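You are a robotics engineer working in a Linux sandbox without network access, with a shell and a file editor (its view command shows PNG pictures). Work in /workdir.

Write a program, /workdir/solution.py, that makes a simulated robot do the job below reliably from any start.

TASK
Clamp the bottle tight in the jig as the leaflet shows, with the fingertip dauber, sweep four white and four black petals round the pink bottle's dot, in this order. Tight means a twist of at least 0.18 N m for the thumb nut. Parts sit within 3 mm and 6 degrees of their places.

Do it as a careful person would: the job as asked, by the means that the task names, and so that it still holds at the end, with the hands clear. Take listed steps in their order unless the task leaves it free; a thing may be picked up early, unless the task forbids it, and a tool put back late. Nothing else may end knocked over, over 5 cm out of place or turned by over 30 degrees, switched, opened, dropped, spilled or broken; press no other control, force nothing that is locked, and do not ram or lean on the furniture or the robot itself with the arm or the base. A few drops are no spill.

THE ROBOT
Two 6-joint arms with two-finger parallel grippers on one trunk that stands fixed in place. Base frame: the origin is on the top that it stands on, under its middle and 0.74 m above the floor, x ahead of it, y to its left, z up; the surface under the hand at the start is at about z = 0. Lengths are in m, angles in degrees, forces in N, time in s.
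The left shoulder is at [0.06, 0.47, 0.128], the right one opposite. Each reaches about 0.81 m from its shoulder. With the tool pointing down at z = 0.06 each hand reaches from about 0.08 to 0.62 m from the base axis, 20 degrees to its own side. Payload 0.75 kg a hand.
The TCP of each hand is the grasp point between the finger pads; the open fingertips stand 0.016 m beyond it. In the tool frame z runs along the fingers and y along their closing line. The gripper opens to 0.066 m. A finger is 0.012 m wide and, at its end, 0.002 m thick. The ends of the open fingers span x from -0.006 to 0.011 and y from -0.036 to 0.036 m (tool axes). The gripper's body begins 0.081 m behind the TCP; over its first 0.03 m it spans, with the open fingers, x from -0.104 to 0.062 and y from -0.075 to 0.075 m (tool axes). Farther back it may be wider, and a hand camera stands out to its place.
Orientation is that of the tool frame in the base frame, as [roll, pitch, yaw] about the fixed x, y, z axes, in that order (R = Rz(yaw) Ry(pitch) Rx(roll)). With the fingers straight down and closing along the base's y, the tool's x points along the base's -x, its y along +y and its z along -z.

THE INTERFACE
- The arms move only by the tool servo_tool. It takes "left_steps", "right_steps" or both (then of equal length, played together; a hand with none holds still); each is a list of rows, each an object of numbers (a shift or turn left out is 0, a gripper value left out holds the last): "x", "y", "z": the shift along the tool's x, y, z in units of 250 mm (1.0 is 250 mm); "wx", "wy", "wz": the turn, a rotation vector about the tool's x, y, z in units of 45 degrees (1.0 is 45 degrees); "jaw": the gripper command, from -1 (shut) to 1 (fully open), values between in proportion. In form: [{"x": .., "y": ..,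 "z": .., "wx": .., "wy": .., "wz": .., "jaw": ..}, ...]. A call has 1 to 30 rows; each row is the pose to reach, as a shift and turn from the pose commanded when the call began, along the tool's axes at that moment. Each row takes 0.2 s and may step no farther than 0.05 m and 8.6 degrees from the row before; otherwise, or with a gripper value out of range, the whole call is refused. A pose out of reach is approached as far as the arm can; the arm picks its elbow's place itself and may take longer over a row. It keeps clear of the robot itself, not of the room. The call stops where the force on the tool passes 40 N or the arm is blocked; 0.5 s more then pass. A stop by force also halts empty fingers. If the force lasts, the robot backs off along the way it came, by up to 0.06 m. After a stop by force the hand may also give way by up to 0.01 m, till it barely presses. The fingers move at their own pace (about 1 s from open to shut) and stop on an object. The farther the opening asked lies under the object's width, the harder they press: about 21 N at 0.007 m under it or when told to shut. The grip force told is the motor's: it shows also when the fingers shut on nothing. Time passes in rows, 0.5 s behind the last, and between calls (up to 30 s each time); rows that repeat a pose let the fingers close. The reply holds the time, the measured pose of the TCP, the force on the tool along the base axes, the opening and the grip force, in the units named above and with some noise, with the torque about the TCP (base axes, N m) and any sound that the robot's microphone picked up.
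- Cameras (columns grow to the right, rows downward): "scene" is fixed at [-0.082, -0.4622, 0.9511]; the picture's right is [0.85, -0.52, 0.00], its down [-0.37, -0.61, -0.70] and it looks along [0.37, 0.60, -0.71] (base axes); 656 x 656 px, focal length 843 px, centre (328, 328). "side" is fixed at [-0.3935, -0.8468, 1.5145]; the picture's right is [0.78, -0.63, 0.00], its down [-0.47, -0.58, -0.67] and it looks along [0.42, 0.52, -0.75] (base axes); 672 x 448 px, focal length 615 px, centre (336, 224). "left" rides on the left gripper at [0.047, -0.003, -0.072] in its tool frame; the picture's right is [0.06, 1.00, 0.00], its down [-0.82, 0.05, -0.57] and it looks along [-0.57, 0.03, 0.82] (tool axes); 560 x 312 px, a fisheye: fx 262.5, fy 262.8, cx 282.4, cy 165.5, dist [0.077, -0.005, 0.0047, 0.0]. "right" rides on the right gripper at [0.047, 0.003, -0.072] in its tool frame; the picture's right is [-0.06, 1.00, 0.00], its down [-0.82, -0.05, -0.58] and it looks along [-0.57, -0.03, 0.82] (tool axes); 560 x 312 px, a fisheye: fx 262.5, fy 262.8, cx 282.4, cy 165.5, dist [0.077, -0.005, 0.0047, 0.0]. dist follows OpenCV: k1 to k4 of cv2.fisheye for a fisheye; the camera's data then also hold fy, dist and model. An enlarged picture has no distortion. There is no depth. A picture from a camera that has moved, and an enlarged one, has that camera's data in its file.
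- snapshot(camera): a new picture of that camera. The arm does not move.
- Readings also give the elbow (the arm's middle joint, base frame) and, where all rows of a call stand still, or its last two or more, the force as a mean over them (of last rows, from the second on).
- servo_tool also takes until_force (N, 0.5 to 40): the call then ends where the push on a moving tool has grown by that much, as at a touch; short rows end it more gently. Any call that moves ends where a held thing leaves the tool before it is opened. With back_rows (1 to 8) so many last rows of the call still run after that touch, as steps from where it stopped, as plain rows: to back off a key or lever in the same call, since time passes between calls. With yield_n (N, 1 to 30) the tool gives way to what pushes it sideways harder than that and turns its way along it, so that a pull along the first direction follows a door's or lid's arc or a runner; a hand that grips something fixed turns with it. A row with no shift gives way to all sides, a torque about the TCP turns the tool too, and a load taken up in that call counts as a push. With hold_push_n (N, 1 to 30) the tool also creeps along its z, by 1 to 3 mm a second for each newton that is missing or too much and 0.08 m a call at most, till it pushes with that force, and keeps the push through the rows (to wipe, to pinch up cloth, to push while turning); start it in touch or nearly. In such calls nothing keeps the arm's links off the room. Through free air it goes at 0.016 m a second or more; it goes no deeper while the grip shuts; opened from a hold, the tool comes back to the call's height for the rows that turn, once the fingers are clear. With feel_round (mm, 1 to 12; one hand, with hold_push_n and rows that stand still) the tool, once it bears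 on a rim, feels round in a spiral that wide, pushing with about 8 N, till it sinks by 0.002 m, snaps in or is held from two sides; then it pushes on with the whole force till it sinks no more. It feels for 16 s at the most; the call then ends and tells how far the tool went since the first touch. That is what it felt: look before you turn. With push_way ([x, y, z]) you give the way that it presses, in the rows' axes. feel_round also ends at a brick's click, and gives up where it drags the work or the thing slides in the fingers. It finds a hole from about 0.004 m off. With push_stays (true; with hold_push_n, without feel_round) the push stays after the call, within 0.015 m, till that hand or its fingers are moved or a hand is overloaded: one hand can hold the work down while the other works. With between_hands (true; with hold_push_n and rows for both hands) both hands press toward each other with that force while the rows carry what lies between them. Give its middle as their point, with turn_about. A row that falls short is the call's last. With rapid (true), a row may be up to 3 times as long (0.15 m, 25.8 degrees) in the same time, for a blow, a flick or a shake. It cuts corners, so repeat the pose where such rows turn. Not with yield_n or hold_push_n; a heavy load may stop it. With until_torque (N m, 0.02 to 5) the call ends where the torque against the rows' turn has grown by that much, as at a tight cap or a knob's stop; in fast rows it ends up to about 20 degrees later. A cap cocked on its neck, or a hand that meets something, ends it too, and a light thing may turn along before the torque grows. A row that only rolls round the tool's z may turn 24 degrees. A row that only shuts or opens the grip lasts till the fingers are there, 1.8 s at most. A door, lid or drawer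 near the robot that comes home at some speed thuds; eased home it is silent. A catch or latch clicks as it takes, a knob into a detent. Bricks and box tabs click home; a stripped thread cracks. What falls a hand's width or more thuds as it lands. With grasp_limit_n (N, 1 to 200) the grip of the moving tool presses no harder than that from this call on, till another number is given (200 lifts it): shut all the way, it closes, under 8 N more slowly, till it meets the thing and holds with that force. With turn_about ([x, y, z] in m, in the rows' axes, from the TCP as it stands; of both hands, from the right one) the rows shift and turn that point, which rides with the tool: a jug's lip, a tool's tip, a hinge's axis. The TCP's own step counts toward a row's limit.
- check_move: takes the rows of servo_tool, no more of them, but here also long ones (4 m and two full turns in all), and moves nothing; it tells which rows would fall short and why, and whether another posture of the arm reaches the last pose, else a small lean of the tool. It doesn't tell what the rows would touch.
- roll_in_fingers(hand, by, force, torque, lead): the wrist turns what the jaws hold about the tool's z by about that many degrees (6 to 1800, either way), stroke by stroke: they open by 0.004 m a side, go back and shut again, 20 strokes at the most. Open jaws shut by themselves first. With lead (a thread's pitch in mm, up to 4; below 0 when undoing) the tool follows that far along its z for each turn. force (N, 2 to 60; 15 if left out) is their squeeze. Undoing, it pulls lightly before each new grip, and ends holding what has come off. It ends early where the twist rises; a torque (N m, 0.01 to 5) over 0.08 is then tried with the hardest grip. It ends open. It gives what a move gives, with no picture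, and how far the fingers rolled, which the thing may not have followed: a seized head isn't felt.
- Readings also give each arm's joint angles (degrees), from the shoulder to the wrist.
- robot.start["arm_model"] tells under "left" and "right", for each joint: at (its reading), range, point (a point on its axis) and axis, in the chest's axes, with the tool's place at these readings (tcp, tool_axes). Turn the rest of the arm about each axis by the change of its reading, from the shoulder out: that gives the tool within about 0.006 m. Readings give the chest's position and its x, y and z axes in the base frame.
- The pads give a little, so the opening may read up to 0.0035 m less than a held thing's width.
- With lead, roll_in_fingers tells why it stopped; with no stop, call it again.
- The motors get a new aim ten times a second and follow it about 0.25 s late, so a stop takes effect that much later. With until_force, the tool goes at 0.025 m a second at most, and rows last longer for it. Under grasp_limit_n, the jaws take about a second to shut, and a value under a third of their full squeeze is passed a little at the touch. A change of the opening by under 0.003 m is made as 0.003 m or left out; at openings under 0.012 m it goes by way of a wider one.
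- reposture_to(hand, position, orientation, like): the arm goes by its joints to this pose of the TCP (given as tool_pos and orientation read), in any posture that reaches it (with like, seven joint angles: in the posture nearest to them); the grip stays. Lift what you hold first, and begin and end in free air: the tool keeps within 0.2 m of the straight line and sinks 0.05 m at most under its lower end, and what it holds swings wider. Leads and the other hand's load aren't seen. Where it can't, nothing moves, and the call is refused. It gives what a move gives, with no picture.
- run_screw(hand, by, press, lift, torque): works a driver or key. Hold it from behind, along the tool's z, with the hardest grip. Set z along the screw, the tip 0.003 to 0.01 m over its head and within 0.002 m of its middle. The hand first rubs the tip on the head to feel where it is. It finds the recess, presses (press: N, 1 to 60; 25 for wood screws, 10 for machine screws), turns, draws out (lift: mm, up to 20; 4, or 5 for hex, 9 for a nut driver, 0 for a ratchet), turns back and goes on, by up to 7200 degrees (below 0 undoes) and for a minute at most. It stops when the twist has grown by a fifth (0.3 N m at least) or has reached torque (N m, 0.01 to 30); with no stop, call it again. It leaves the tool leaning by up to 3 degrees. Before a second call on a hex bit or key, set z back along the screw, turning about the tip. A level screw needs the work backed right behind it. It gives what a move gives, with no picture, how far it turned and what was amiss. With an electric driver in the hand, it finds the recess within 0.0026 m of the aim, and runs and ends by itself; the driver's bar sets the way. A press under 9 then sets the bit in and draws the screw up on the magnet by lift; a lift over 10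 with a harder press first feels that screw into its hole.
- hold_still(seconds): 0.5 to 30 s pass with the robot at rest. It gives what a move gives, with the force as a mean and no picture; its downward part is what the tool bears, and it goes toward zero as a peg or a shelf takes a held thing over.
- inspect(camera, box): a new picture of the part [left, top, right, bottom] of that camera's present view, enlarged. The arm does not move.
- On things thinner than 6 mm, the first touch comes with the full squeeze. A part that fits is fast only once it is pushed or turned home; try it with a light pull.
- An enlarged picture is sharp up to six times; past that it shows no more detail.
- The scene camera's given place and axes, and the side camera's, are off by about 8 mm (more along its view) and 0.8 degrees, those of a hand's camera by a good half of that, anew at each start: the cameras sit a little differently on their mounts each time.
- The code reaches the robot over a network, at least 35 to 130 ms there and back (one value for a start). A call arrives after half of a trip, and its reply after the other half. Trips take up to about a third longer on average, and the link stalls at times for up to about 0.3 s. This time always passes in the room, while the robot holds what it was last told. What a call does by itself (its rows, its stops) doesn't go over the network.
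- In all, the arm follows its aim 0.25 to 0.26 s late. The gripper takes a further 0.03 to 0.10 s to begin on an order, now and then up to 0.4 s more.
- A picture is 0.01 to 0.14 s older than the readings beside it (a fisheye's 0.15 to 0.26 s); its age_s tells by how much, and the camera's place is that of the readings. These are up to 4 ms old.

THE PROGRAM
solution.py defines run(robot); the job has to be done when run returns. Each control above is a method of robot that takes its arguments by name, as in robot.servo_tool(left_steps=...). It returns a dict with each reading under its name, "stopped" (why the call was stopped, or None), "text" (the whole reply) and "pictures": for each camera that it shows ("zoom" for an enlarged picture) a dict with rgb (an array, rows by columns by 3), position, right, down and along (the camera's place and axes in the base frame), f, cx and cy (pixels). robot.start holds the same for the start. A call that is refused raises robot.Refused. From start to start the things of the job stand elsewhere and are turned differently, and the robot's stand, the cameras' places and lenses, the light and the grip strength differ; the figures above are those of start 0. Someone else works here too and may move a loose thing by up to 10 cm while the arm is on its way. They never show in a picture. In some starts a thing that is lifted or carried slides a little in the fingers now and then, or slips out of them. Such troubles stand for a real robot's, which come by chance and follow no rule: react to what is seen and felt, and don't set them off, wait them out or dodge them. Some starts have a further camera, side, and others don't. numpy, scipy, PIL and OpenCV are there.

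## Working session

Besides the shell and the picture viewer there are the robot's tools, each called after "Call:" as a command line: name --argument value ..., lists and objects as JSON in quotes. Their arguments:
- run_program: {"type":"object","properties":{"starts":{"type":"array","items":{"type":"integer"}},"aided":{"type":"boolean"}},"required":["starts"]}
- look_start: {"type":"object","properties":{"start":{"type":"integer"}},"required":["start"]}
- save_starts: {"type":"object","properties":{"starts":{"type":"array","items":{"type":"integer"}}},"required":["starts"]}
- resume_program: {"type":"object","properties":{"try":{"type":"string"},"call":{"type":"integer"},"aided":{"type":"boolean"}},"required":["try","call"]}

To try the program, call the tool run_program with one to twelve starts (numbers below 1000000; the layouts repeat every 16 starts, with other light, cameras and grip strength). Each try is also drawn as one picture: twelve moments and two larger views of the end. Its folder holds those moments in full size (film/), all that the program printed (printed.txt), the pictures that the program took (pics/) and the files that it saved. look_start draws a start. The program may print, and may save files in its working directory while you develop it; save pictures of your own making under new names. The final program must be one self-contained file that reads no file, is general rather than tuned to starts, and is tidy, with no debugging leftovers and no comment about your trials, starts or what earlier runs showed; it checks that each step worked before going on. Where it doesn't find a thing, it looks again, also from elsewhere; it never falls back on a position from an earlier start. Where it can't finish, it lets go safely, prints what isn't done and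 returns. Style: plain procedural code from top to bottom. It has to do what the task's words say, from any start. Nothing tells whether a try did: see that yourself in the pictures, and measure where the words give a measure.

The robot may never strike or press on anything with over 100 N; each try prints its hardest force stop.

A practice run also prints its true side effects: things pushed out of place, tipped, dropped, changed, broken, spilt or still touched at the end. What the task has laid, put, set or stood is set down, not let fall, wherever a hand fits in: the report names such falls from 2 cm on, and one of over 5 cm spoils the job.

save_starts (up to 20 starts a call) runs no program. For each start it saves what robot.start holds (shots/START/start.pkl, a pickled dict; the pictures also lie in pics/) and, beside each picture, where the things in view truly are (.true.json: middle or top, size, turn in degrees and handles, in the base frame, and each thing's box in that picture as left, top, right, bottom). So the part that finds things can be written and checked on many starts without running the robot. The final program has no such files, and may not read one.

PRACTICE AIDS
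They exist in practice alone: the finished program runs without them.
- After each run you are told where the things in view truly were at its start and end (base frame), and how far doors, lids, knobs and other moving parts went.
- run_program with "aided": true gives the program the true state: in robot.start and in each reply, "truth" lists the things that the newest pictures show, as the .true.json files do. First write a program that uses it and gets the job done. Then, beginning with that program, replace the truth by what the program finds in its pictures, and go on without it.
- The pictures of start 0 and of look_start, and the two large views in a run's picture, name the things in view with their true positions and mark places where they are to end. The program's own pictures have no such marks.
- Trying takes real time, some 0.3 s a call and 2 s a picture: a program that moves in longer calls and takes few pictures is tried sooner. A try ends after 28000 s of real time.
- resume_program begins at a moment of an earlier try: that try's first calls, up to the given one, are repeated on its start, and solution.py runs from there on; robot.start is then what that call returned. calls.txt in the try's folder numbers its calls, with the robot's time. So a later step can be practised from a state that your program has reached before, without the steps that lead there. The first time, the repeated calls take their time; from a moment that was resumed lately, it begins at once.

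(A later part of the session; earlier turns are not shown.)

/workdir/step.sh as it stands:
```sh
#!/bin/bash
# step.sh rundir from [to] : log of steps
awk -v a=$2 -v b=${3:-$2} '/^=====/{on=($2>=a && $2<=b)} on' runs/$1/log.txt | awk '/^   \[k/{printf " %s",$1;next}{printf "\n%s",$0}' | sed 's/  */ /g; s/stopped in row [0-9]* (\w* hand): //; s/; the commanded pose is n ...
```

Call:
run_program --starts '[0,3,5,7,10,13]' --aided true

```text
start 0: the program ran to its end; ended at 1794 s after 1050 calls; force stops 0; side effects: none; picture: runs/052_start0/film.png
truly, at the start (base frame, m): bottle saddle middle [0.499, 0.213, 0.023], turned 6.0 degrees; end stop middle [0.43, 0.485, 0.043], turned -90.0 degrees; bottle saddle middle [0.304, 0.399, 0.023], turned 152.0 degrees; end stop middle [0.43, 0.385, 0.043], turned -90.0 degrees; neck rest middle [0.177, 0.31, 0.037], turned -140.0 degrees; clamp bar middle [0.203, 0.471, 0.007], turned 158.0 degrees; pink bottle middle [0.43, 0.1, 0.04], turned 0.0 degrees; thumb nut middle [0.361, 0.246, 0.009], turned -58.0 degrees; thumb nut middle [0.463, 0.581, 0.009], turned -14.0 degrees; fingertip dauber middle [0.432, -0.125, 0.05], turned -90.0 degrees; drying rack middle [0.28, -0.285, 0.014], turned -90.0 degrees; resin palette middle [0.445, -0.273, 0.008], turned 82.0 degrees; drying rack leaflet middle [0.624, -0.335, 0.133], turned -90.0 degrees
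truly, at the end (base frame, m): bottle saddle middle [0.275, 0.005, 0.029], turned -90.0 degrees; end stop middle [0.275, 0.264, 0.045], turned -90.0 degrees; bottle saddle middle [0.275, 0.094, 0.029], turned 90.0 degrees; end stop middle [0.275, -0.046, 0.045], turned -90.0 degrees; neck rest middle [0.275, 0.2, 0.055], turned -91.0 degrees; clamp bar middle [0.276, 0.199, 0.099], turned -90.0 degrees; pink bottle middle [0.275, 0.109, 0.073], turned 0.0 degrees; thumb nut middle [0.02, 0.068, 0.011], turned 153.0 degrees; thumb nut middle [0.239, 0.2, 0.122], turned -5.0 degrees; fingertip dauber middle [0.432, -0.125, 0.05], turned -90.0 degrees; drying rack middle [0.28, -0.285, 0.014], turned -90.0 degrees; jig leaflet middle [0.629, 0.128, 0.133], turned -89.0 degrees; resin palette middle [0.445, -0.273, 0.008], turned 82.0 degrees; drying rack leaflet middle [0.624, -0.335, 0.133], turned -90.0 degrees

start 3: the program ran to its end; ended at 2238 s after 1307 calls; force stops 0; side effects: none; picture: runs/052_start3/film.png
truly, at the start (base frame, m): bottle saddle middle [0.354, 0.31, 0.023], turned -164.0 degrees; end stop middle [0.43, 0.485, 0.043], turned -90.0 degrees; bottle saddle middle [0.395, 0.562, 0.023], turned 116.0 degrees; end stop middle [0.43, 0.385, 0.043], turned -90.0 degrees; neck rest middle [0.314, 0.436, 0.037], turned -29.0 degrees; clamp bar middle [0.291, 0.521, 0.007], turned 86.0 degrees; pink bottle middle [0.43, 0.1, 0.04], turned 0.0 degrees; thumb nut middle [0.157, 0.269, 0.009], turned -81.0 degrees; thumb nut middle [0.168, 0.352, 0.009], turned 146.0 degrees; fingertip dauber middle [0.432, -0.125, 0.05], turned -90.0 degrees; drying rack middle [0.28, -0.285, 0.014], turned -90.0 degrees; resin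 palette middle [0.42, -0.23, 0.008], turned 93.0 degrees; drying rack leaflet middle [0.624, -0.335, 0.133], turned -90.0 degrees
truly, at the end (base frame, m): bottle saddle middle [0.275, 0.094, 0.029], turned -90.0 degrees; end stop middle [0.275, 0.264, 0.045], turned 90.0 degrees; bottle saddle middle [0.275, 0.005, 0.029], turned 90.0 degrees; end stop middle [0.275, -0.045, 0.045], turned -90.0 degrees; neck rest middle [0.275, 0.199, 0.055], turned -90.0 degrees; clamp bar middle [0.275, 0.2, 0.099], turned -90.0 degrees; pink bottle middle [0.275, 0.108, 0.073], turned 0.0 degrees; thumb nut middle [0.194, 0.025, 0.011], turned -6.0 degrees; thumb nut middle [0.239, 0.2, 0.122], turned 137.0 degrees; fingertip dauber middle [0.432, -0.125, 0.05], turned -90.0 degrees; jig leaflet middle [0.612, 0.115, 0.133], turned -90.0 degrees; drying rack middle [0.28, -0.285, 0.014], turned -90.0 degrees; resin palette middle [0.42, -0.23, 0.008], turned 93.0 degrees; drying rack leaflet middle [0.624, -0.335, 0.133], turned -90.0 degrees

start 5: the program ran to its end; ended at 1881 s after 1172 calls; force stops 1, the hardest at 45 N; side effects: none; picture: runs/052_start5/film.png
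truly, at the start (base frame, m): bottle saddle middle [0.105, 0.258, 0.023], turned 15.0 degrees; end stop middle [0.43, 0.485, 0.043], turned -90.0 degrees; bottle saddle middle [0.44, 0.57, 0.023], turned -126.0 degrees; end stop middle [0.43, 0.385, 0.043], turned -90.0 degrees; neck rest middle [0.283, 0.346, 0.037], turned 71.0 degrees; clamp bar middle [0.232, 0.46, 0.007], turned -83.0 degrees; pink bottle middle [0.43, 0.1, 0.04], turned 0.0 degrees; thumb nut middle [0.358, 0.274, 0.009], turned -19.0 degrees; thumb nut middle [0.234, 0.58, 0.009], turned -96.0 degrees; fingertip dauber middle [0.432, -0.125, 0.05], turned -90.0 degrees; drying rack middle [0.28, -0.285, 0.014], turned -90.0 degrees; drying rack leaflet middle [0.624, -0.335, 0.133], turned -90.0 degrees; resin palette middle [0.442, -0.235, 0.008], turned 77.0 degrees
truly, at the end (base frame, m): bottle saddle middle [0.275, 0.005, 0.029], turned 90.0 degrees; end stop middle [0.275, 0.264, 0.045], turned 90.0 degrees; bottle saddle middle [0.275, 0.095, 0.029], turned -90.0 degrees; end stop middle [0.275, -0.045, 0.045], turned -90.0 degrees; neck rest middle [0.276, 0.2, 0.055], turned 90.0 degrees; clamp bar middle [0.276, 0.2, 0.099], turned -91.0 degrees; pink bottle middle [0.275, 0.11, 0.073], turned 0.0 degrees; thumb nut middle [0.311, 0.2, 0.122], turned 7.0 degrees; thumb nut middle [0.239, 0.2, 0.122], turned -98.0 degrees; fingertip dauber middle [0.432, -0.125, 0.05], turned -90.0 degrees; jig leaflet middle [0.605, 0.114, 0.133], turned -92.0 degrees; drying rack middle [0.28, -0.285, 0.014], turned -90.0 degrees; resin palette middle [0.442, -0.235, 0.008], turned 77.0 degrees; drying rack leaflet middle [0.624, -0.335, 0.133], turned -90.0 degrees

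start 7: the program ran to its end; ended at 2354 s after 1427 calls; force stops 4, the hardest at 52 N; side effects: none; picture: runs/052_start7/film.png
truly, at the start (base frame, m): bottle saddle middle [0.32, 0.441, 0.023], turned 58.0 degrees; end stop middle [0.43, 0.485, 0.043], turned -90.0 degrees; bottle saddle middle [0.219, 0.518, 0.023], turned 6.0 degrees; end stop middle [0.43, 0.385, 0.043], turned -90.0 degrees; neck rest middle [0.122, 0.347, 0.037], turned 133.0 degrees; clamp bar middle [0.502, 0.534, 0.007], turned -178.0 degrees; pink bottle middle [0.43, 0.1, 0.04], turned 0.0 degrees; thumb nut middle [0.22, 0.357, 0.009], turned -105.0 degrees; thumb nut middle [0.167, 0.181, 0.009], turned 65.0 degrees; fingertip dauber middle [0.432, -0.125, 0.05], turned -90.0 degrees; drying rack middle [0.28, -0.285, 0.014], turned -90.0 degrees; drying rack leaflet middle [0.624, -0.335, 0.133], turned -90.0 degrees; resin palette middle [0.462, -0.232, 0.008], turned 90.0 degrees
truly, at the end (base frame, m): bottle saddle middle [0.275, 0.095, 0.029], turned 90.0 degrees; end stop middle [0.275, 0.264, 0.045], turned -90.0 degrees; bottle saddle middle [0.275, 0.005, 0.029], turned -90.0 degrees; end stop middle [0.275, -0.044, 0.045], turned -90.0 degrees; neck rest middle [0.275, 0.2, 0.055], turned -89.0 degrees; clamp bar middle [0.274, 0.201, 0.099], turned -90.0 degrees; pink bottle middle [0.275, 0.109, 0.073], turned 0.0 degrees; thumb nut middle [0.311, 0.2, 0.122], turned 39.0 degrees; thumb nut middle [0.239, 0.2, 0.122], turned 30.0 degrees; fingertip dauber middle [0.432, -0.125, 0.05], turned -90.0 degrees; jig leaflet middle [0.632, 0.143, 0.133], turned -90.0 degrees; drying rack middle [0.28, -0.285, 0.014], turned -90.0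 degrees; drying rack leaflet middle [0.624, -0.335, 0.133], turned -90.0 degrees; resin palette middle [0.462, -0.232, 0.008], turned 90.0 degrees

start 10: the program ran to its end; ended at 1710 s after 1042 calls; force stops 0; side effects: none; picture: runs/052_start10/film.png
truly, at the start (base frame, m): bottle saddle middle [0.312, 0.414, 0.023], turned 21.0 degrees; end stop middle [0.43, 0.485, 0.043], turned -90.0 degrees; bottle saddle middle [0.146, 0.332, 0.023], turned -2.0 degrees; end stop middle [0.43, 0.385, 0.043], turned -90.0 degrees; neck rest middle [0.37, 0.556, 0.037], turned -18.0 degrees; clamp bar middle [0.455, 0.57, 0.007], turned -131.0 degrees; pink bottle middle [0.43, 0.1, 0.04], turned 0.0 degrees; thumb nut middle [0.243, 0.563, 0.009], turned 66.0 degrees; thumb nut middle [0.3, 0.337, 0.009], turned 48.0 degrees; fingertip dauber middle [0.432, -0.125, 0.05], turned -90.0 degrees; drying rack middle [0.28, -0.285, 0.014], turned -90.0 degrees; resin palette middle [0.433, -0.262, 0.008], turned 104.0 degrees; drying rack leaflet middle [0.624, -0.335, 0.133], turned -90.0 degrees; jig leaflet middle [0.61, 0.108, 0.133], turned -93.0 degrees
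truly, at the end (base frame, m): bottle saddle middle [0.275, 0.095, 0.029], turned -90.0 degrees; end stop middle [0.275, 0.264, 0.045], turned -90.0 degrees; bottle saddle middle [0.275, 0.005, 0.029], turned 90.0 degrees; end stop middle [0.275, -0.044, 0.045], turned -90.0 degrees; neck rest middle [0.276, 0.2, 0.055], turned 91.0 degrees; clamp bar middle [0.275, 0.2, 0.099], turned 90.0 degrees; pink bottle middle [0.275, 0.111, 0.073], turned 0.0 degrees; thumb nut middle [0.239, 0.2, 0.122], turned 84.0 degrees; thumb nut middle [0.311, 0.2, 0.122], turned -127.0 degrees; fingertip dauber middle [0.432, -0.125, 0.05], turned -90.0 degrees; jig leaflet middle [0.61, 0.108, 0.133], turned -93.0 degrees; drying rack middle [0.28, -0.285, 0.014], turned -90.0 degrees; resin palette middle [0.433, -0.262, 0.008], turned 104.0 degrees; drying rack leaflet middle [0.624, -0.335, 0.133], turned -90.0 degrees

start 13: the program ran to its end; ended at 975 s after 530 calls; force stops 0; side effects: none; picture: runs/052_start13/film.png
truly, at the start (base frame, m): bottle saddle middle [0.11, 0.187, 0.023], turned 165.0 degrees; end stop middle [0.43, 0.485, 0.043], turned -90.0 degrees; bottle saddle middle [0.357, 0.26, 0.023], turned -4.0 degrees; end stop middle [0.43, 0.385, 0.043], turned -90.0 degrees; neck rest middle [0.228, 0.434, 0.037], turned -103.0 degrees; clamp bar middle [0.27, 0.537, 0.007], turned 31.0 degrees; pink bottle middle [0.43, 0.1, 0.04], turned 0.0 degrees; thumb nut middle [0.494, 0.538, 0.009], turned -174.0 degrees; thumb nut middle [0.453, 0.289, 0.009], turned 67.0 degrees; fingertip dauber middle [0.432, -0.125, 0.05], turned -90.0 degrees; drying rack middle [0.28, -0.285, 0.014], turned -90.0 degrees; resin palette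 middle [0.417, -0.27, 0.008], turned 94.0 degrees; drying rack leaflet middle [0.624, -0.335, 0.133], turned -90.0 degrees
truly, at the end (base frame, m): bottle saddle middle [0.275, 0.095, 0.029], turned -90.0 degrees; end stop middle [0.287, 0.397, 0.006], turned -3.0 degrees; bottle saddle middle [0.275, 0.005, 0.029], turned 90.0 degrees; end stop middle [0.275, -0.044, 0.045], turned -90.0 degrees; neck rest middle [0.227, 0.437, 0.037], turned -97.0 degrees; clamp bar middle [0.27, 0.537, 0.007], turned 31.0 degrees; pink bottle middle [0.43, 0.1, 0.04], turned 0.0 degrees; thumb nut middle [0.494, 0.538, 0.009], turned -174.0 degrees; thumb nut middle [0.453, 0.289, 0.009], turned 67.0 degrees; fingertip dauber middle [0.432, -0.125, 0.05], turned -90.0 degrees; drying rack middle [0.28, -0.285, 0.014], turned -90.0 degrees; resin palette middle [0.417, -0.27, 0.008], turned 94.0 degrees; jig leaflet middle [0.618, 0.107, 0.133], turned -90.0 degrees; drying rack leaflet middle [0.624, -0.335, 0.133], turned -90.0 degrees
```

```bash
cd /workdir; for s in 0 3 5 7 10 13; do echo "## $s"; grep -E '^=====|^Trouble|^Stopped|^DROP|TRUTH|^righting|^set aside|ALL FIT' runs/052_start$s/log.txt | grep -v 'TRUTH \[' | cut -c1-170 | sed 's/np.float64//g'; done | head -330
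```

```text
## 0
===== 1 calibrate_on_jig attempt 0 call 1 t 0.0
===== 2 look_round  attempt 0 call 25 t 55.3
===== 3 go_home attempt 0 call 35 t 71.6
===== 4 calibrate_on_jig attempt 0 call 36 t 76.6
===== 5 look_round  attempt 0 call 63 t 140.8
===== 6 find_loose    attempt 0 call 83 t 169.9
===== 7 fit_part saddle (0, -105, 6.0) 12 attempt 0 call 83 t 169.9
DROP saddle at [ 26.7  219.46 108.48] opening 0.0
   TRUTH bottle saddle [224. 103.  23.] 6.0 0 [0.0, 0.046]
   TRUTH bottle saddle [  3. 284.   6.] 157.0 90 [0.0, 0.012]
Trouble: harness drop
===== 8 fit_part saddle (0, -105, 6.0) 12 attempt 1 call 125 t 254.5
righting [ 23.69 275.41   4.25  55.1  -84.68 -86.95] 95.6 46 ((1.8651475830683413), (0.0))
===== 9 fit_part saddle (0, -15, 6.0) 12 attempt 0 call 175 t 342.1
righting [ 23.69 275.41   4.25  55.1  -84.68 -86.95] 95.6 46 ((1.8651475830683413), (0.0))
set aside at [ 28.26 274.     0.    -0.    -0.   -64.29] 89.99999999999999 4.561111959282649
righting [ 49.18 284.39   6.    79.65 -49.8  -49.8 ] 90.0 46 ((0.0), (0.0))
set aside at [-168.81  104.41    0.     -0.     -0.    -34.29] 89.99999999999999 0.5797928372209424
righting [-156.54  123.19    6.     87.04  -26.93  -26.93] 72.7 46 ((37.499999999999986), (52.500000000000014))
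set aside at [ -9.49 287.21   0.    -0.     0.   115.71] 89.99999999999999 52.490002189240954
righting [-18.83 307.45  40.    50.04  79.55 -50.04] 18.8 12 ((37.5), (52.5))
set aside at [-165.09   84.76    0.     -0.      0.     10.71] 0.0 53.67271435789571
===== 10 fit_part end stop (0, -154, 6.0) 12 attempt 0 call 334 t 600.9
DROP end stop at [-49.47  78.34 250.94] opening 0.0
   TRUTH end stop [ 16. 211.  16.] 90.0 101 [0.0, 0.032]
   TRUTH end stop [155. 275.  43.] -90.0 0 [0.004, 0.082]
Trouble: harness drop
===== 11 fit_part end stop (0, -154, 6.0) 12 attempt 1 call 376 t 663.2
righting [  32.81  177.27   19.78   18.75 -119.46 -103.53] 36.6 50 ((44.645168548890844), (52.5))
===== 12 fit_part end stop (0, 154, 6.0) 12 attempt 0 call 415 t 736.8
righting [  32.81  177.27   19.78   18.75 -119.46 -103.53] 36.6 50 ((44.645168548890844), (52.5))
set aside at [  22.04  379.6     0.      0.     -0.   -175.29] 0.0 52.43303579104767
===== 13 fit_part neck rest (0, 90, 18.0) 105 attempt 0 call 498 t 842.0
Trouble: the left arm stopped in row 3 (left hand): the held thing left the tool
===== 14 fit_part neck rest (0, 90, 18.0) 105 attempt 1 call 536 t 896.7
===== 15 fit_bottle attempt 0 call 647 t 1027.9
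===== 16 fit_part clamp bar (0, 90, 92) 31 attempt 0 call 692 t 1097.6
DROP clamp bar at [-20.46 337.    81.99] opening 0.0
   TRUTH clamp bar [-69. 360.   7.] 151.0 0 [0.0, 0.014]
Trouble: harness drop
===== 17 fit_part clamp bar (0, 90, 92) 31 attempt 1 call 738 t 1175.7
===== 18 fit_part thumb nut (-36, 90, 113) 10 attempt 0 call 810 t 1288.1
DROP thumb nut at [-50.09  78.56 249.07] opening 0.0
   TRUTH thumb nut [-255.  -42.   11.] 153.0 47 [-0.008, 0.03]
   TRUTH thumb nut [188. 471.   9.] -14.0 0 [0.0, 0.017]
Trouble: harness drop
===== 19 fit_part thumb nut (-36, 90, 113) 10 attempt 1 call 858 t 1359.2
Trouble: the thumb nut is not seen in its place
===== 20 fit_part thumb nut (-36, 90, 113) 10 attempt 2 call 887 t 1408.2
righting [-272.81  -50.56    8.97  126.14   11.89  125.7 ] 180.0 0 False
===== 21 fit_part thumb nut (36, 90, 113) 10 attempt 0 call 940 t 1514.5
righting [-272.81  -50.56    8.97  126.14   11.89  125.7 ] 180.0 0 False
Trouble: there is no room to take the thumb nut
===== 22 fit_part thumb nut (36, 90, 113) 10 attempt 1 call 962 t 1549.3
Trouble: there is no room to take the thumb nut
===== 23 fit_part thumb nut (36, 90, 113) 10 attempt 2 call 984 t 1609.5
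righting [-264.14  -38.5    13.21  110.12   -5.33  120.7 ] 180.0 0 False
Trouble: there is no room to take the thumb nut
===== 24 fit_part thumb nut (36, 90, 113) 10 attempt 3 call 1006 t 1671.4
righting [-264.18  -38.63   12.76  110.32   -4.86  119.8 ] 180.0 0 False
Trouble: there is no room to take the thumb nut
===== 25 fit_part thumb nut (36, 90, 113) 10 attempt 4 call 1028 t 1732.6
righting [-264.17  -39.02   13.6   110.08   -5.59  119.49] 180.0 0 False
Trouble: there is no room to take the thumb nut
===== 26 fit_part thumb nut (36, 90, 113) 10 attempt 5 call 1050 t 1794.3
Trouble: there is no room to take the thumb nut
Stopped there is no room to take the thumb nut
===== END call 1050 t 1794.3
## 3
===== 1 calibrate_on_jig attempt 0 call 1 t 0.0
===== 2 look_round  attempt 0 call 24 t 51.7
===== 3 go_home attempt 0 call 34 t 68.7
===== 4 calibrate_on_jig attempt 0 call 35 t 73.7
===== 5 look_round  attempt 0 call 61 t 136.8
===== 6 find_loose    attempt 0 call 81 t 162.2
===== 7 fit_part saddle (0, -105, 6.0) 12 attempt 0 call 81 t 162.2
DROP saddle at [-16.98 -71.29 130.73] opening 0.0
   TRUTH bottle saddle [-9. -1. 24.] -180.0 90 [0.018, 0.03]
   TRUTH bottle saddle [120. 452.  23.] 116.0 0 [0.0, 0.046]
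Trouble: harness drop
===== 8 fit_part saddle (0, -105, 6.0) 12 attempt 1 call 145 t 306.9
righting [-26.63 -16.36  21.64  42.76  93.34 103.27] 159.6 46 ((8.35671640902015), (7.500000000000012))
===== 9 fit_part saddle (0, -15, 6.0) 12 attempt 0 call 223 t 420.8
righting [-26.63 -16.36  21.64  42.76  93.34 103.27] 159.6 46 ((8.35671640902015), (7.500000000000012))
set aside at [-158.72   98.67   -0.     -0.     -0.    -34.07] 89.99999999999999 7.6690832606504316
righting [-145.75  117.11    6.     87.07  -26.83  -26.83] 72.6 46 ((37.499999999999986), (52.500000000000014))
set aside at [-162.51  118.3    -0.     -0.      0.    100.93] 89.99999999999999 52.538700828942225
righting [-167.12  140.97   40.     60.55   74.44  -60.55] 18.5 12 ((37.499999999999986), (52.5))
set aside at [-158.72   98.67   -0.     -0.     -0.     10.93] 0.0 54.68514408050553
===== 10 fit_part end stop (0, -154, 6.0) 12 attempt 0 call 355 t 638.6
DROP end stop at [ 60.51 -28.78 146.54] opening 0.0
   TRUTH end stop [94. 65. 27.] 102.0 87 [0.0, 0.055]
   TRUTH end stop [155. 275.  43.] -90.0 0 [0.004, 0.082]
Trouble: harness drop
===== 11 fit_part end stop (0, -154, 6.0) 12 attempt 1 call 403 t 704.5
righting [  59.04   56.38   21.92 -113.92  -17.14 -128.07] 48.4 12 ((3.5471954488260216), (7.500000000000012))
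===== 12 fit_part end stop (0, 154, 6.0) 12 attempt 0 call 458 t 789.9
righting [  59.04   56.38   21.92 -113.92  -17.14 -128.07] 48.4 12 ((3.5471954488260216), (7.500000000000012))
set aside at [-162.51  118.3    -0.      0.      0.    100.93] 89.99999999999999 3.784846770589909
righting [-169.61  155.9    25.     77.36  -63.69   77.36] 39.0 12 ((37.499999999999986), (52.5))
set aside at [-158.72   98.67   -0.      0.      0.     55.93] 0.0 53.8390744311342
===== 13 fit_part neck rest (0, 90, 18.0) 105 attempt 0 call 552 t 917.6
DROP neck rest at [ -7.1 127.  222.1] opening 0.0
   TRUTH neck rest [ 37. 201.  21.] -89.0 73 [0.0, 0.041]
Trouble: harness drop
===== 14 fit_part neck rest (0, 90, 18.0) 105 attempt 1 call 594 t 973.0
righting [ 36.8  237.62  16.43  83.58  -1.06   2.32] 121.8 28 ((21.525021927558175), (15.000000000000018))
set aside at [-154.93   79.03   -0.     -0.     -0.   -124.07] 89.99999999999999 14.196208642484107
righting [-123.67   59.14   10.     49.69  -93.48  -93.48] 23.4 28 ((37.499999999999986), (52.5))
set aside at [-151.14   59.39   -0.      0.      0.    100.93] 0.0 52.58436169665231
Trouble: the left arm stopped in row 15 (left hand): the held thing left the tool
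===== 15 fit_part neck rest (0, 90, 18.0) 105 attempt 2 call 675 t 1136.2
righting [-102.81   16.82    9.59   77.6   -53.82  -57.27] 87.3 28 ((2.1505660296001117), (0.0))
set aside at [-154.93   79.03   -0.     -0.      0.     10.93] 89.99999999999999 0.8007096685448437
righting [-161.16  112.47   10.     89.69    8.73    8.73] 23.9 28 ((37.499999999999986), (52.5))
set aside at [-151.14   59.39   -0.      0.      0.    100.93] 0.0 52.76272438144222
===== 16 fit_bottle attempt 0 call 860 t 1375.9
===== 17 fit_part clamp bar (0, 90, 92) 31 attempt 0 call 921 t 1477.9
DROP clamp bar at [ 60.2  315.33 104.59] opening 0.0
   TRUTH clamp bar [ 43. 348.  10.] -91.0 90 [0.0, 0.02]
Trouble: harness drop
===== 18 fit_part clamp bar (0, 90, 92) 31 attempt 1 call 963 t 1536.7
righting [ 42.96 355.91   8.64  91.09  -3.05   0.13] 61.9 14 ((35.517615031162414), (52.5))
set aside at [ 50.02 321.93  -0.     0.     0.   172.93] 89.99999999999999 49.98049194098337
righting [ 44.57 322.29  48.   123.52  -7.84 123.52] 23.6 20 ((44.99999999999998), (45.00000000000001))
set aside at [-147.35   39.75   -0.      0.      0.    145.93] 0.0 45.14694178611299
===== 19 fit_part thumb nut (-36, 90, 113) 10 attempt 0 call 1076 t 1709.7
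DROP thumb nut at [-42.19  67.65 250.86] opening 0.0
   TRUTH thumb nut [-81. -85.  11.] -6.0 47 [-0.008, 0.03]
   TRUTH thumb nut [-107.  242.    9.] 146.0 0 [0.0, 0.017]
Trouble: harness drop
===== 20 fit_part thumb nut (-36, 90, 113) 10 attempt 1 call 1139 t 1826.0
righting [-186.36  276.09    3.12   60.77   -9.19  147.02] 180.0 0 False
===== 21 fit_part thumb nut (36, 90, 113) 10 attempt 0 call 1176 t 1897.8
righting [-186.36  276.09    3.12   60.77   -9.19  147.02] 180.0 0 False
Trouble: there is no room to take the thumb nut
===== 22 fit_part thumb nut (36, 90, 113) 10 attempt 1 call 1199 t 1934.3
righting [-82.49 -80.96   2.76  44.6  -35.04  89.99] 180.0 0 False
Trouble: there is no room to take the thumb nut
===== 23 fit_part thumb nut (36, 90, 113) 10 attempt 2 call 1221 t 1995.9
righting [-82.39 -81.92   1.41  41.   -34.76  88.97] 180.0 0 False
Trouble: there is no room to take the thumb nut
===== 24 fit_part thumb nut (36, 90, 113) 10 attempt 3 call 1243 t 2056.9
righting [-81.52 -80.13   3.76  42.19 -33.89  88.57] 180.0 0 False
Trouble: there is no room to take the thumb nut
===== 25 fit_part thumb nut (36, 90, 113) 10 attempt 4 call 1265 t 2118.1
righting [-82.09 -80.71   3.54  40.05 -34.69  92.83] 180.0 0 False
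Trouble: there is no room to take the thumb nut
===== 26 fit_part thumb nut (36, 90, 113) 10 attempt 5 call 1307 t 2237.6
righting [-173.76  280.52    1.63   24.81  -38.69   57.8 ] 180.0 0 False
Trouble: there is no room to take the thumb nut
Stopped there is no room to take the thumb nut
===== END call 1307 t 2237.6
## 5
===== 1 calibrate_on_jig attempt 0 call 1 t 0.0
===== 2 look_round  attempt 0 call 24 t 57.6
===== 3 go_home attempt 0 call 35 t 77.3
===== 4 calibrate_on_jig attempt 0 call 36 t 82.3
===== 5 look_round  attempt 0 call 61 t 145.1
===== 6 find_loose    attempt 0 call 81 t 174.8
===== 7 fit_part saddle (0, -105, 6.0) 12 attempt 0 call 81 t 174.8
DROP saddle at [-110.48    8.71   99.65] opening 0.0
   TRUTH bottle saddle [-137.   66.   23.] 26.0 0 [0.0, 0.046]
   TRUTH bottle saddle [165. 460.  23.] -126.0 0 [0.0, 0.046]
Trouble: harness drop
===== 8 fit_part saddle (0, -105, 6.0) 12 attempt 1 call 122 t 258.2
===== 9 fit_part saddle (0, -15, 6.0) 12 attempt 0 call 166 t 336.6
===== 10 fit_part end stop (0, -154, 6.0) 12 attempt 0 call 245 t 427.8
DROP end stop at [102.25 323.97 142.35] opening 0.0
   TRUTH end stop [149. 321.  20.] -118.0 90 [0.014, 0.026]
   TRUTH end stop [155. 275.  43.] -88.0 0 [0.004, 0.082]
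Trouble: harness drop
===== 11 fit_part end stop (0, -154, 6.0) 12 attempt 1 call 290 t 490.7
righting [149.83 361.88  16.07  85.24  -0.99   0.67] 131.6 50 ((4.876162190568228), (0.0))
===== 12 fit_part end stop (0, 154, 6.0) 12 attempt 0 call 357 t 588.0
righting [149.83 361.88  16.07  85.24  -0.99   0.67] 107.4 50 ((32.76007413295019), (52.5))
Trouble: the left arm stopped in row 1 (left hand): the force on the tool passed its limit at 45 N (the readings are from after the stop)
===== 13 fit_part end stop (0, 154, 6.0) 12 attempt 1 call 408 t 660.0
righting [146.48 364.15  18.62  91.13  -1.29   1.69] 180.0 0 False
Trouble: there is no room to take the end stop
===== 14 fit_part end stop (0, 154, 6.0) 12 attempt 2 call 430 t 720.4
righting [144.63 363.21  21.71  93.95   6.28  -3.27] 180.0 0 False
Trouble: there is no room to take the end stop
===== 15 fit_part end stop (0, 154, 6.0) 12 attempt 3 call 452 t 782.7
righting [144.11 362.49  23.65  94.75   5.44  -1.36] 180.0 0 False
Trouble: there is no room to take the end stop
===== 16 fit_part end stop (0, 154, 6.0) 12 attempt 4 call 474 t 845.2
righting [145.89 363.06  20.35  91.56   0.51   1.12] 134.8 50 ((1.615246212537012), (0.0))
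set aside at [ 47.32 386.81   0.    -0.     0.    94.81] 89.99999999999999 0.7392893346571899
righting [  9.03 384.13   6.    67.05  72.65  72.65] 31.8 50 ((37.499999999999986), (52.5))
set aside at [-163.    109.62    0.     -0.      0.    100.81] 0.0 52.526031787612894
===== 17 fit_part neck rest (0, 90, 18.0) 105 attempt 0 call 588 t 1027.5
DROP neck rest at [-39.36 122.   238.11] opening 0.0
   TRUTH neck rest [-136.   49.   10.] 9.0 90 [0.0, 0.02]
Trouble: harness drop
===== 18 fit_part neck rest (0, 90, 18.0) 105 attempt 1 call 639 t 1091.1
righting [-106.24   26.04    6.81   48.5   -94.5   -92.65] 30.0 28 ((38.027211079602374), (52.5))
set aside at [-155.5    70.33    0.     -0.      0.    100.81] 0.0 51.99432140073082
===== 19 fit_bottle attempt 0 call 782 t 1288.1
===== 20 fit_part clamp bar (0, 90, 92) 31 attempt 0 call 825 t 1357.1
DROP clamp bar at [  2.11 177.88 184.91] opening 0.0
   TRUTH clamp bar [ 10. 227.   7.] -103.0 0 [0.0, 0.014]
Trouble: harness drop
===== 21 fit_part clamp bar (0, 90, 92) 31 attempt 1 call 867 t 1416.7
===== 22 fit_part thumb nut (-36, 90, 113) 10 attempt 0 call 951 t 1517.8
DROP thumb nut at [  6.12 124.93 153.07] opening 0.0
Trouble: harness drop
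===== 23 fit_part thumb nut (-36, 90, 113) 10 attempt 1 call 1004 t 1590.7
righting [174.06 142.47  17.    39.29 175.66  -0.  ] 110.6 28 ((37.50000000000002), (52.500000000000014))
===== 24 fit_part thumb nut (36, 90, 113) 10 attempt 0 call 1056 t 1697.0
righting [174.06 142.47  17.    39.29 175.66  -0.  ] 110.6 28 ((37.50000000000002), (52.500000000000014))
set aside at [  46.19  332.47    0.      0.     -0.   -142.19] 89.99999999999999 56.66783024673847
righting [  39.96  327.72   13.7  -105.44  -36.21 -105.44] 51.0 28 ((22.499999999999986), (20.49999999999997))
set aside at [  8.19 360.44   0.    -0.     0.   178.81] 46.99999999999997 17.083788178248113
righting [  1.76 361.56   6.27  71.54  -0.41 164.52] 9.9 28 ((32.0), (15.000000000000018))
ALL FITTED
===== END call 1172 t 1880.4
## 7
===== 1 calibrate_on_jig attempt 0 call 1 t 0.0
===== 2 look_round  attempt 0 call 25 t 64.2
===== 3 go_home attempt 0 call 35 t 81.8
===== 4 calibrate_on_jig attempt 0 call 36 t 86.8
===== 5 look_round  attempt 0 call 63 t 153.2
===== 6 find_loose    attempt 0 call 83 t 183.2
===== 7 fit_part saddle (0, -105, 6.0) 12 attempt 0 call 83 t 183.2
DROP saddle at [-37.26  75.69 250.86] opening 0.0
   TRUTH bottle saddle [48.  4. 24.] -166.0 90 [0.018, 0.03]
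   TRUTH bottle saddle [-56. 408.  23.] 6.0 0 [0.0, 0.046]
Trouble: harness drop
===== 8 fit_part saddle (0, -105, 6.0) 12 attempt 1 call 121 t 260.2
righting [ 67.57  14.37  15.41  74.73 -44.98 -43.57] 149.3 46 ((6.7989326830541055), (0.0))
===== 9 fit_part saddle (0, -15, 6.0) 12 attempt 0 call 200 t 372.4
righting [ 67.57  14.37  15.41  74.73 -44.98 -43.57] 149.4 46 ((6.7989326830541055), (0.0))
set aside at [-125.31   33.43    0.      0.     -0.    -34.63] 89.99999999999999 8.44333379089371
righting [-110.12   50.21    6.     87.07  -26.8   -26.8 ] 72.8 46 ((37.499999999999986), (52.500000000000014))
Trouble: the left arm stopped in row 1 (left hand): the force on the tool passed its limit at 52 N (the readings are from after the stop)
===== 10 fit_part saddle (0, -15, 6.0) 12 attempt 1 call 279 t 499.1
righting [-105.14   50.65    7.55   91.44  -30.79  -29.81] 109.1 46 ((36.70638965001129), (52.500000000000014))
set aside at [ 47.89 255.43   0.     0.    -0.    19.37] 89.99999999999999 52.708674417525884
Trouble: the left arm finds no clear way
===== 11 fit_part saddle (0, -15, 6.0) 12 attempt 2 call 301 t 584.9
set aside at [ 47.89 255.43   0.     0.    -0.    19.37] 89.99999999999999 52.829595241346595
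righting [  70.15  263.68   40.    116.91   19.69 -116.91] 19.6 12 ((37.5), (52.5))
set aside at [ 46.71 311.33   0.    -0.    -0.    76.37] 0.0 51.548973256830976
===== 12 fit_part end stop (0, -154, 6.0) 12 attempt 0 call 400 t 760.4
DROP end stop at [112.58 184.44 167.29] opening 0.0
   TRUTH end stop [ 60. 289.   6.] -24.0 90 [0.0, 0.012]
   TRUTH end stop [155. 275.  43.] -90.0 0 [0.004, 0.082]
Trouble: harness drop
===== 13 fit_part end stop (0, -154, 6.0) 12 attempt 1 call 442 t 821.1
righting [  86.1   262.05    5.87   38.69 -100.24 -100.68] 35.0 50 ((36.42165871214599), (52.5))
===== 14 fit_part end stop (0, 154, 6.0) 12 attempt 0 call 542 t 954.5
righting [  86.1   262.05    5.87   38.69 -100.24 -100.68] 35.0 50 ((36.42165871214599), (52.5))
set aside at [ 27.28 316.05   0.    -0.    -0.   166.37] 0.0 54.11972671696315
Trouble: the left arm stopped in row 10 (left hand): the held thing left the tool
===== 15 fit_part end stop (0, 154, 6.0) 12 attempt 1 call 583 t 1029.6
righting [  72.98  233.37    4.55   12.65 -119.18 -118.78] 94.5 50 ((37.49966206155276), (52.5))
Trouble: the left arm stopped in row 1 (left hand): the force on the tool passed its limit at 40 N (the readings are from after the stop)
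===== 16 fit_part end stop (0, 154, 6.0) 12 attempt 2 call 626 t 1123.2
righting [  71.3   232.63    4.46   10.68 -117.65 -120.65] 78.0 50 ((28.37066095264984), (59.99999999999998))
Trouble: the left arm stopped in row 1 (left hand): the force on the tool passed its limit at 40 N (the readings are from after the stop)
===== 17 fit_part end stop (0, 154, 6.0) 12 attempt 3 call 669 t 1214.8
righting [  70.98  232.8     6.72    9.3  -118.66 -117.74] 108.4 50 ((22.83792923989913), (67.5))
set aside at [-143.32  131.8     0.     -0.     -0.    100.37] 0.0 68.94395327217168
===== 18 fit_part neck rest (0, 90, 18.0) 105 attempt 0 call 743 t 1355.4
DROP neck rest at [-51.56 158.86 194.16] opening 0.0
   TRUTH neck rest [-50. 190.  20.] 117.0 73 [0.0, 0.041]
Trouble: harness drop
===== 19 fit_part neck rest (0, 90, 18.0) 105 attempt 1 call 784 t 1410.0
righting [-66.23 220.75   8.87  71.13  18.29  23.07] 118.6 28 ((17.172920405310606), (0.0))
set aside at [ 31.52 338.68   0.     0.    -0.   -52.63] 89.99999999999999 0.5095402049612635
righting [ 60.58 360.64  10.    82.92 -41.42 -41.42] 23.4 28 ((37.499999999999986), (52.5))
set aside at [ 27.28 316.05   0.    -0.    -0.   166.37] 0.0 52.51457458302531
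===== 20 fit_bottle attempt 0 call 954 t 1649.8
===== 21 fit_part clamp bar (0, 90, 92) 31 attempt 0 call 1024 t 1762.0
DROP clamp bar at [188.17 259.39 130.43] opening 0.0
   TRUTH clamp bar [257. 329.   7.] 159.0 0 [0.0, 0.014]
Trouble: harness drop
===== 22 fit_part clamp bar (0, 90, 92) 31 attempt 1 call 1066 t 1823.5
===== 23 fit_part thumb nut (-36, 90, 113) 10 attempt 0 call 1138 t 1923.4
DROP thumb nut at [-37.98  73.21 251.62] opening 0.0
   TRUTH thumb nut [-126.  -53.   13.] 63.0 90 [-0.005, 0.031]
   TRUTH thumb nut [-107.   74.    9.] 69.0 0 [0.0, 0.017]
Trouble: harness drop
===== 24 fit_part thumb nut (-36, 90, 113) 10 attempt 1 call 1185 t 1987.0
Trouble: the thumb nut is not where it was
===== 25 fit_part thumb nut (-36, 90, 113) 10 attempt 2 call 1212 t 2035.4
righting [-133.57  -49.92   10.1   105.9   -36.7   124.42] 94.2 28 ((13.449180720265531), (28.00000000000002))
===== 26 fit_part thumb nut (36, 90, 113) 10 attempt 0 call 1268 t 2126.1
righting [-133.57  -49.92   10.1   105.9   -36.7   124.42] 94.2 28 ((13.449180720265531), (28.00000000000002))
Trouble: the left arm stopped in row 1 (left hand): the force on the tool passed its limit at 43 N (the readings are from after the stop)
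===== 27 fit_part thumb nut (36, 90, 113) 10 attempt 1 call 1312 t 2189.6
righting [-133.81  -50.19    9.95  107.42  -32.9   119.63] 99.1 28 ((26.03718100618287), (12.999999999999968))
set aside at [ 20.69 293.98   0.     0.    -0.   -64.63] 46.99999999999997 18.870522373151594
righting [ 22.77 288.19   6.27 -26.41 -41.81 -60.75] 12.7 28 ((24.500000000000032), (22.500000000000004))
ALL FITTED
===== END call 1427 t 2353.7
## 10
===== 1 calibrate_on_jig attempt 0 call 1 t 0.0
===== 2 look_round  attempt 0 call 24 t 60.3
===== 3 go_home attempt 0 call 34 t 77.3
===== 4 calibrate_on_jig attempt 0 call 35 t 82.5
===== 5 look_round  attempt 0 call 60 t 145.6
===== 6 find_loose    attempt 0 call 80 t 176.7
===== 7 fit_part saddle (0, -105, 6.0) 12 attempt 0 call 80 t 176.7
DROP saddle at [ 37.49 204.99 148.65] opening 0.0
   TRUTH bottle saddle [ 36. 242.   6.] 54.0 90 [0.0, 0.012]
   TRUTH bottle saddle [-129.  222.   23.] -2.0 0 [0.0, 0.046]
Trouble: harness drop
===== 8 fit_part saddle (0, -105, 6.0) 12 attempt 1 call 119 t 257.8
righting [ 49.94 260.51   3.1   80.71 -23.96 -33.94] 90.9 46 ((33.99362341862341), (52.5))
===== 9 fit_part saddle (0, -15, 6.0) 12 attempt 0 call 190 t 359.6
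righting [ 49.94 260.51   3.1   80.71 -23.96 -33.94] 90.9 46 ((33.99362341862341), (52.5))
set aside at [-181.09  121.04    0.     -0.     -0.   -123.66] 89.99999999999999 53.43784056037644
righting [-194.01  101.9    40.    -43.59   82.13   43.59] 21.5 12 ((52.499999999999964), (37.50000000000002))
set aside at [-173.22   81.82    0.     -0.      0.     11.34] 0.0 37.39794336923126
===== 10 fit_part end stop (0, -154, 6.0) 12 attempt 0 call 296 t 531.1
DROP end stop at [-41.38  87.09 243.09] opening 0.0
   TRUTH end stop [ 87. 161.  16.] 0.0 105 [0.0, 0.032]
   TRUTH end stop [155. 275.  43.] -90.0 0 [0.004, 0.082]
Trouble: harness drop
===== 11 fit_part end stop (0, -154, 6.0) 12 attempt 1 call 338 t 591.6
righting [ 50.52 162.75  20.34  75.23  75.7   61.37] 121.3 50 ((6.199859674146787), (15.000000000000018))
===== 12 fit_part end stop (0, 154, 6.0) 12 attempt 0 call 374 t 664.2
righting [ 50.52 162.75  20.34  75.23  75.7   61.37] 121.3 50 ((6.199859674146787), (15.000000000000018))
set aside at [ 49.83 323.88   0.    -0.     0.   -51.66] 89.99999999999999 18.05664372284343
righting [ 82.64 348.3    6.    83.31 -40.27 -40.27] 32.8 50 ((37.5), (52.5))
set aside at [ -9.76 330.84   0.     0.     0.   173.34] 0.0 52.97946758851099
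===== 13 fit_part neck rest (0, 90, 18.0) 105 attempt 0 call 487 t 848.6
```

```bash
cd /workdir && for s in 10 13; do echo "## $s"; grep -E '^=====|^Trouble|^Stopped|^DROP|TRUTH|^righting|^set aside|ALL FIT' runs/052_start$s/log.txt | grep -v 'TRUTH \[' | cut -c1-170 | sed 's/np.float64//g' | awk '/===== 1[3-9]|===== 2[0-9]/{p=1} p||'$s'==13' | tail -42; done
```

```text
## 10
===== 13 fit_part neck rest (0, 90, 18.0) 105 attempt 0 call 487 t 848.6
DROP neck rest at [-20.22 106.15 232.95] opening 0.0
   TRUTH neck rest [97. 96. 12.] 0.0 86 [0.0, 0.025]
Trouble: harness drop
===== 14 fit_part neck rest (0, 90, 18.0) 105 attempt 1 call 528 t 907.3
righting [60.02 95.62  9.59 67.57 66.27 72.96] 90.9 28 ((4.1114865845355855), (0.0))
set aside at [-169.29   62.21    0.      0.      0.    146.34] 89.99999999999999 0.975729625073431
righting [-190.04   29.84   10.     32.65  108.17  108.17] 34.7 28 ((44.99999999999998), (45.00000000000001))
set aside at [-169.29   62.21    0.      0.      0.    101.34] 0.0 44.89513007088762
===== 15 fit_bottle attempt 0 call 680 t 1125.5
===== 16 fit_part clamp bar (0, 90, 92) 31 attempt 0 call 727 t 1197.1
DROP clamp bar at [148.98 304.65 120.04] opening 0.0
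   TRUTH clamp bar [145. 354.  24.] -155.0 90 [0.014, 0.034]
Trouble: harness drop
===== 17 fit_part clamp bar (0, 90, 92) 31 attempt 1 call 775 t 1266.8
righting [150.51 358.98  25.19  85.87 -44.65 -40.1 ] 92.3 14 ((36.6352292648568), (52.49999999999999))
set aside at [-185.02  140.65   -0.      0.      0.    101.34] 89.99999999999999 52.14051876473121
righting [-187.06  148.51   48.     77.53  -63.56   77.53] 23.5 20 ((44.99999999999998), (45.00000000000001))
set aside at [-165.36   42.6     0.      0.      0.    146.34] 0.0 45.17956869500544
===== 18 fit_part thumb nut (-36, 90, 113) 10 attempt 0 call 880 t 1455.9
DROP thumb nut at [-39.91  81.27 201.31] opening 0.0
   TRUTH thumb nut [-32. 453.   9.] 66.0 0 [0.0, 0.017]
   TRUTH thumb nut [-153. -119.   11.] -124.0 47 [-0.008, 0.03]
Trouble: harness drop
===== 19 fit_part thumb nut (-36, 90, 113) 10 attempt 1 call 925 t 1520.8
Trouble: the thumb nut is not where it was
===== 20 fit_part thumb nut (-36, 90, 113) 10 attempt 2 call 956 t 1575.4
righting [-157.69 -114.76    6.78   55.39  -22.03  122.47] 12.7 28 ((17.977092507563377), (30.00000000000003))
===== 21 fit_part thumb nut (36, 90, 113) 10 attempt 0 call 998 t 1660.3
righting [-157.69 -114.76    6.78   55.39  -22.03  122.47] 12.7 28 ((17.977092507563377), (30.00000000000003))
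ALL FITTED
===== END call 1042 t 1710.3
## 13
===== 4 calibrate_on_jig attempt 0 call 36 t 80.2
===== 5 look_round  attempt 0 call 61 t 143.1
===== 6 find_loose    attempt 0 call 81 t 174.1
===== 7 fit_part saddle (0, -105, 6.0) 12 attempt 0 call 81 t 174.1
DROP saddle at [-116.93   12.16   88.39] opening 0.0
   TRUTH bottle saddle [-119.   40.    6.] -178.0 90 [0.0, 0.012]
   TRUTH bottle saddle [ 82. 150.  23.] -4.0 0 [0.0, 0.046]
Trouble: harness drop
===== 8 fit_part saddle (0, -105, 6.0) 12 attempt 1 call 122 t 258.5
righting [-141.68   40.08    6.84   70.46   71.51   69.93] 84.8 46 ((38.19787531415379), (52.500000000000014))
===== 9 fit_part saddle (0, -15, 6.0) 12 attempt 0 call 184 t 355.5
righting [-141.68   40.08    6.84   70.46   71.51   69.93] 84.8 46 ((38.19787531415379), (52.500000000000014))
set aside at [-156.36  149.72    0.     -0.      0.    107.32] 89.99999999999999 52.2785043352406
righting [-164.    172.42   40.     56.52   76.54  -56.52] 18.4 12 ((37.499999999999986), (52.5))
set aside at [-166.89   85.2     0.     -0.     -0.     11.32] 0.0 52.407503870294775
===== 10 fit_part end stop (0, -154, 6.0) 12 attempt 0 call 296 t 516.2
DROP end stop at [ 75.47 235.2  173.96] opening 0.0
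   TRUTH end stop [ 12. 287.   6.] -3.0 90 [0.0, 0.012]
   TRUTH end stop [155. 275.  43.] -90.0 0 [0.004, 0.082]
Trouble: harness drop
===== 11 fit_part end stop (0, -154, 6.0) 12 attempt 1 call 342 t 579.8
righting [ 47.53 302.91   4.75  77.8  -55.55 -49.34] 180.0 0 False
===== 12 fit_part end stop (0, 154, 6.0) 12 attempt 0 call 419 t 686.8
righting [ 47.53 302.91   4.75  77.8  -55.55 -49.34] 180.0 0 False
Trouble: there is no room to take the end stop
===== 13 fit_part end stop (0, 154, 6.0) 12 attempt 1 call 442 t 726.4
righting [ 46.36 301.55   9.11  77.61 -56.31 -48.47] 180.0 0 False
Trouble: there is no room to take the end stop
===== 14 fit_part end stop (0, 154, 6.0) 12 attempt 2 call 464 t 788.4
righting [ 47.35 302.55   6.11  77.64 -55.08 -50.45] 180.0 0 False
Trouble: there is no room to take the end stop
===== 15 fit_part end stop (0, 154, 6.0) 12 attempt 3 call 486 t 850.8
righting [ 47.1  302.22   5.86  76.06 -57.9  -46.7 ] 180.0 0 False
Trouble: there is no room to take the end stop
===== 16 fit_part end stop (0, 154, 6.0) 12 attempt 4 call 508 t 912.9
righting [ 46.41 301.88   7.19  78.14 -56.29 -48.69] 180.0 0 False
Trouble: there is no room to take the end stop
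===== 17 fit_part end stop (0, 154, 6.0) 12 attempt 5 call 530 t 975.3
righting [ 47.33 301.78   7.14  78.39 -56.3  -49.4 ] 180.0 0 False
Trouble: there is no room to take the end stop
Stopped there is no room to take the end stop
===== END call 530 t 975.3
```

```bash
cd /workdir && ./step.sh 052_start0 13 13 | tail -12; echo; ./step.sh 052_start3 14 14 | tail -14; echo;  ./step.sh 052_start7 14 14 | tail -14
```

```text
 bottle [356.18 478.67 40. -0. 0. 34.92] peak 0.83 score 0.23
 bottle [361.08 474.63 40. -0. 0. 37.84] peak 0.79 score 0.23
 bottle [340.86 400.47 40. -0. 0. 63.38] peak 0.69 score 0.24
 postures {0: 1.07, -1: 1.05, 2: 0.86, 1: 0.67}
 clamp bar [ -73.08 362.13 0. -0. -0. -112.11] peak 0.83 score 1.07
 postures {0: 0.87, -1: 0.86, 1: 0.46, 2: 0.23}
 neck rest [-104.41 204.84 0. -0. -0. -49.32] peak 0.72 score 0.87
 postures {0: 0.8, -1: 0.8, 1: 0.67, 2: 0.59}
 thumb nut [ 188.38 473.02 0. -0. -0. -149.28] peak 0.74 score 0.80
 postures {0: 0.83, -1: 0.82, 1: 0.68, 2: 0.53}
 thumb nut [ 86.9 136.41 0. 0. 0. 176.76] peak 0.67 score 0.83


 neck rest [279.93 433.61 24.34 97.48 71.86 21.86] peak 0.70 score 0.40
 postures {1: 0.26, 2: 0.17, 0: 0.04, -1: -0.16}
 neck rest [ 141.27 32.99 43.1 -106.72 -99.12 -51.14] peak 0.67 score 0.26
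 postures {1: 0.14, -1: 0.05, 0: 0.04, 2: -0.01}
 neck rest [-65.2 479. 63.03 43.69 -91.92 0.92] peak 0.67 score 0.14
 postures {2: 0.19, 1: 0.1, 0: -0.02, -1: -0.04}
 neck rest [151.43 401.96 20.56 96.74 16.06 -5.76] peak 0.64 score 0.19
 postures {1: 0.34, 2: 0.33, 0: 0.23, -1: 0.02}
 neck rest [291.19 232.48 36.1 -45.7 -89.51 -89.84] peak 0.64 score 0.34
 postures {0: 0.82, -1: 0.81, 1: 0.73, 2: 0.54}
 thumb nut [-119.25 158.11 -0. -0. 0. -51.14] peak 0.68 score 0.82
 postures {0: 0.86, -1: 0.86, 1: 0.73, 2: 0.54}
 thumb nut [-107.44 242.98 -0. -0. 0. -36.82] peak 0.64 score 0.86


jig match 1.00 of 60 [-0.08 -0.21 -0.11 0.2 0.09 0. ]
jig match 1.00 of 91 [-0.3 -0.36 -0.26 0.31 -0.02 0.09]
 bottle [154.87 -7.89 40. 0. -0. -90.17] peak 0.88 score 0.98
 postures {2: 0.81, 1: 0.58, 0: 0.4, -1: 0.36}
 end stop [ 72.98 233.37 4.55 12.65 -119.18 -118.78] peak 0.65 score 0.81
 postures {0: 0.91, -1: 0.89, 2: 0.79, 1: 0.3}
 clamp bar [227.37 423.87 0. -0. -0. 92.35] peak 0.85 score 0.91
 postures {0: 0.87, -1: 0.87, 1: 0.55, 2: 0.55}
 neck rest [-153.16 236.97 0. 0. -0. 43.75] peak 0.76 score 0.87
 postures {0: 0.86, -1: 0.83, 1: 0.73, 2: 0.59}
 thumb nut [-106.87 73.73 0. 0. -0. 69.86] peak 0.74 score 0.86
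 postures {0: 0.85, -1: 0.85, 1: 0.74, 2: 0.54}
 thumb nut [-55.66 246.76 0. 0. -0. -72. ] peak 0.67 score 0.85
```

```bash
cd /workdir && for a in "0 13" "3 14" "7 14"; do set -- $a; echo "### $a"; awk -v k=$2 '/^=====/{p=($2==k)} p' runs/052_start$1/log.txt | grep -B9 'held thing left' | cut -c1-150; done; grep -n 'held thing' runs/052_start*/calls.txt | cut -c1-300
```

```text
### 0 13
   [k086]
settled [ 0.3  -0.38  1.25  0.08  0.1   0.19]
closed 27.7 20.8
load match 0.97 of 354 [-0.07 -0.75 -0.4  -0.25 -0.15 -0.05]
   [k087]
load match 0.98 of 354 [-0.03 -0.   -0.    0.05 -0.07  0.09]
   [k088]
fetched 0.4177964649186345 [ 0.01 -0.   -1.  ] [  3.06 -34.07  74.02]
way with 3 vias; gaps [ 7.89 18.45 15.85 20.   20.  ]
Trouble: the left arm stopped in row 3 (left hand): the held thing left the tool
### 3 14
closed 27.7 21.3
load match 0.96 of 236 [-0.24 -0.35 -1.    0.2  -0.12  0.09]
   [k100]
load match 0.93 of 237 [-0.2  -0.04  0.02 -0.01  0.07  0.08]
   [k101]
fetched 1.1981730944740654 [-0.79 -0.01 -0.61] [ 50.4  -33.73  48.26]
spot cost 2.9852051744026524 30 0.04006004561979949
set aside at [-151.14   59.39   -0.      0.      0.    100.93] 0.0 52.58436169665231
way with 3 vias; gaps [19.61 17.35 20.   20.   20.  ]
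Trouble: the left arm stopped in row 15 (left hand): the held thing left the tool
### 7 14
   [k071]
      located 0.79 of 99
      located 0.79 of 98
load match 0.79 of 99 [ 0.18 -0.09 -0.23  0.13 -0.06  0.08]
   [k072]
fetched 1.3510027891236973 [-0.81 -0.   -0.59] [41.26 -0.16 41.89]
spot cost 3.0204320337069315 31 0.03779913551945402
set aside at [ 27.28 316.05   0.    -0.    -0.   166.37] 0.0 54.11972671696315
way with 2 vias; gaps [10.97 20.   20.   20.  ]
Trouble: the left arm stopped in row 10 (left hand): the held thing left the tool
```

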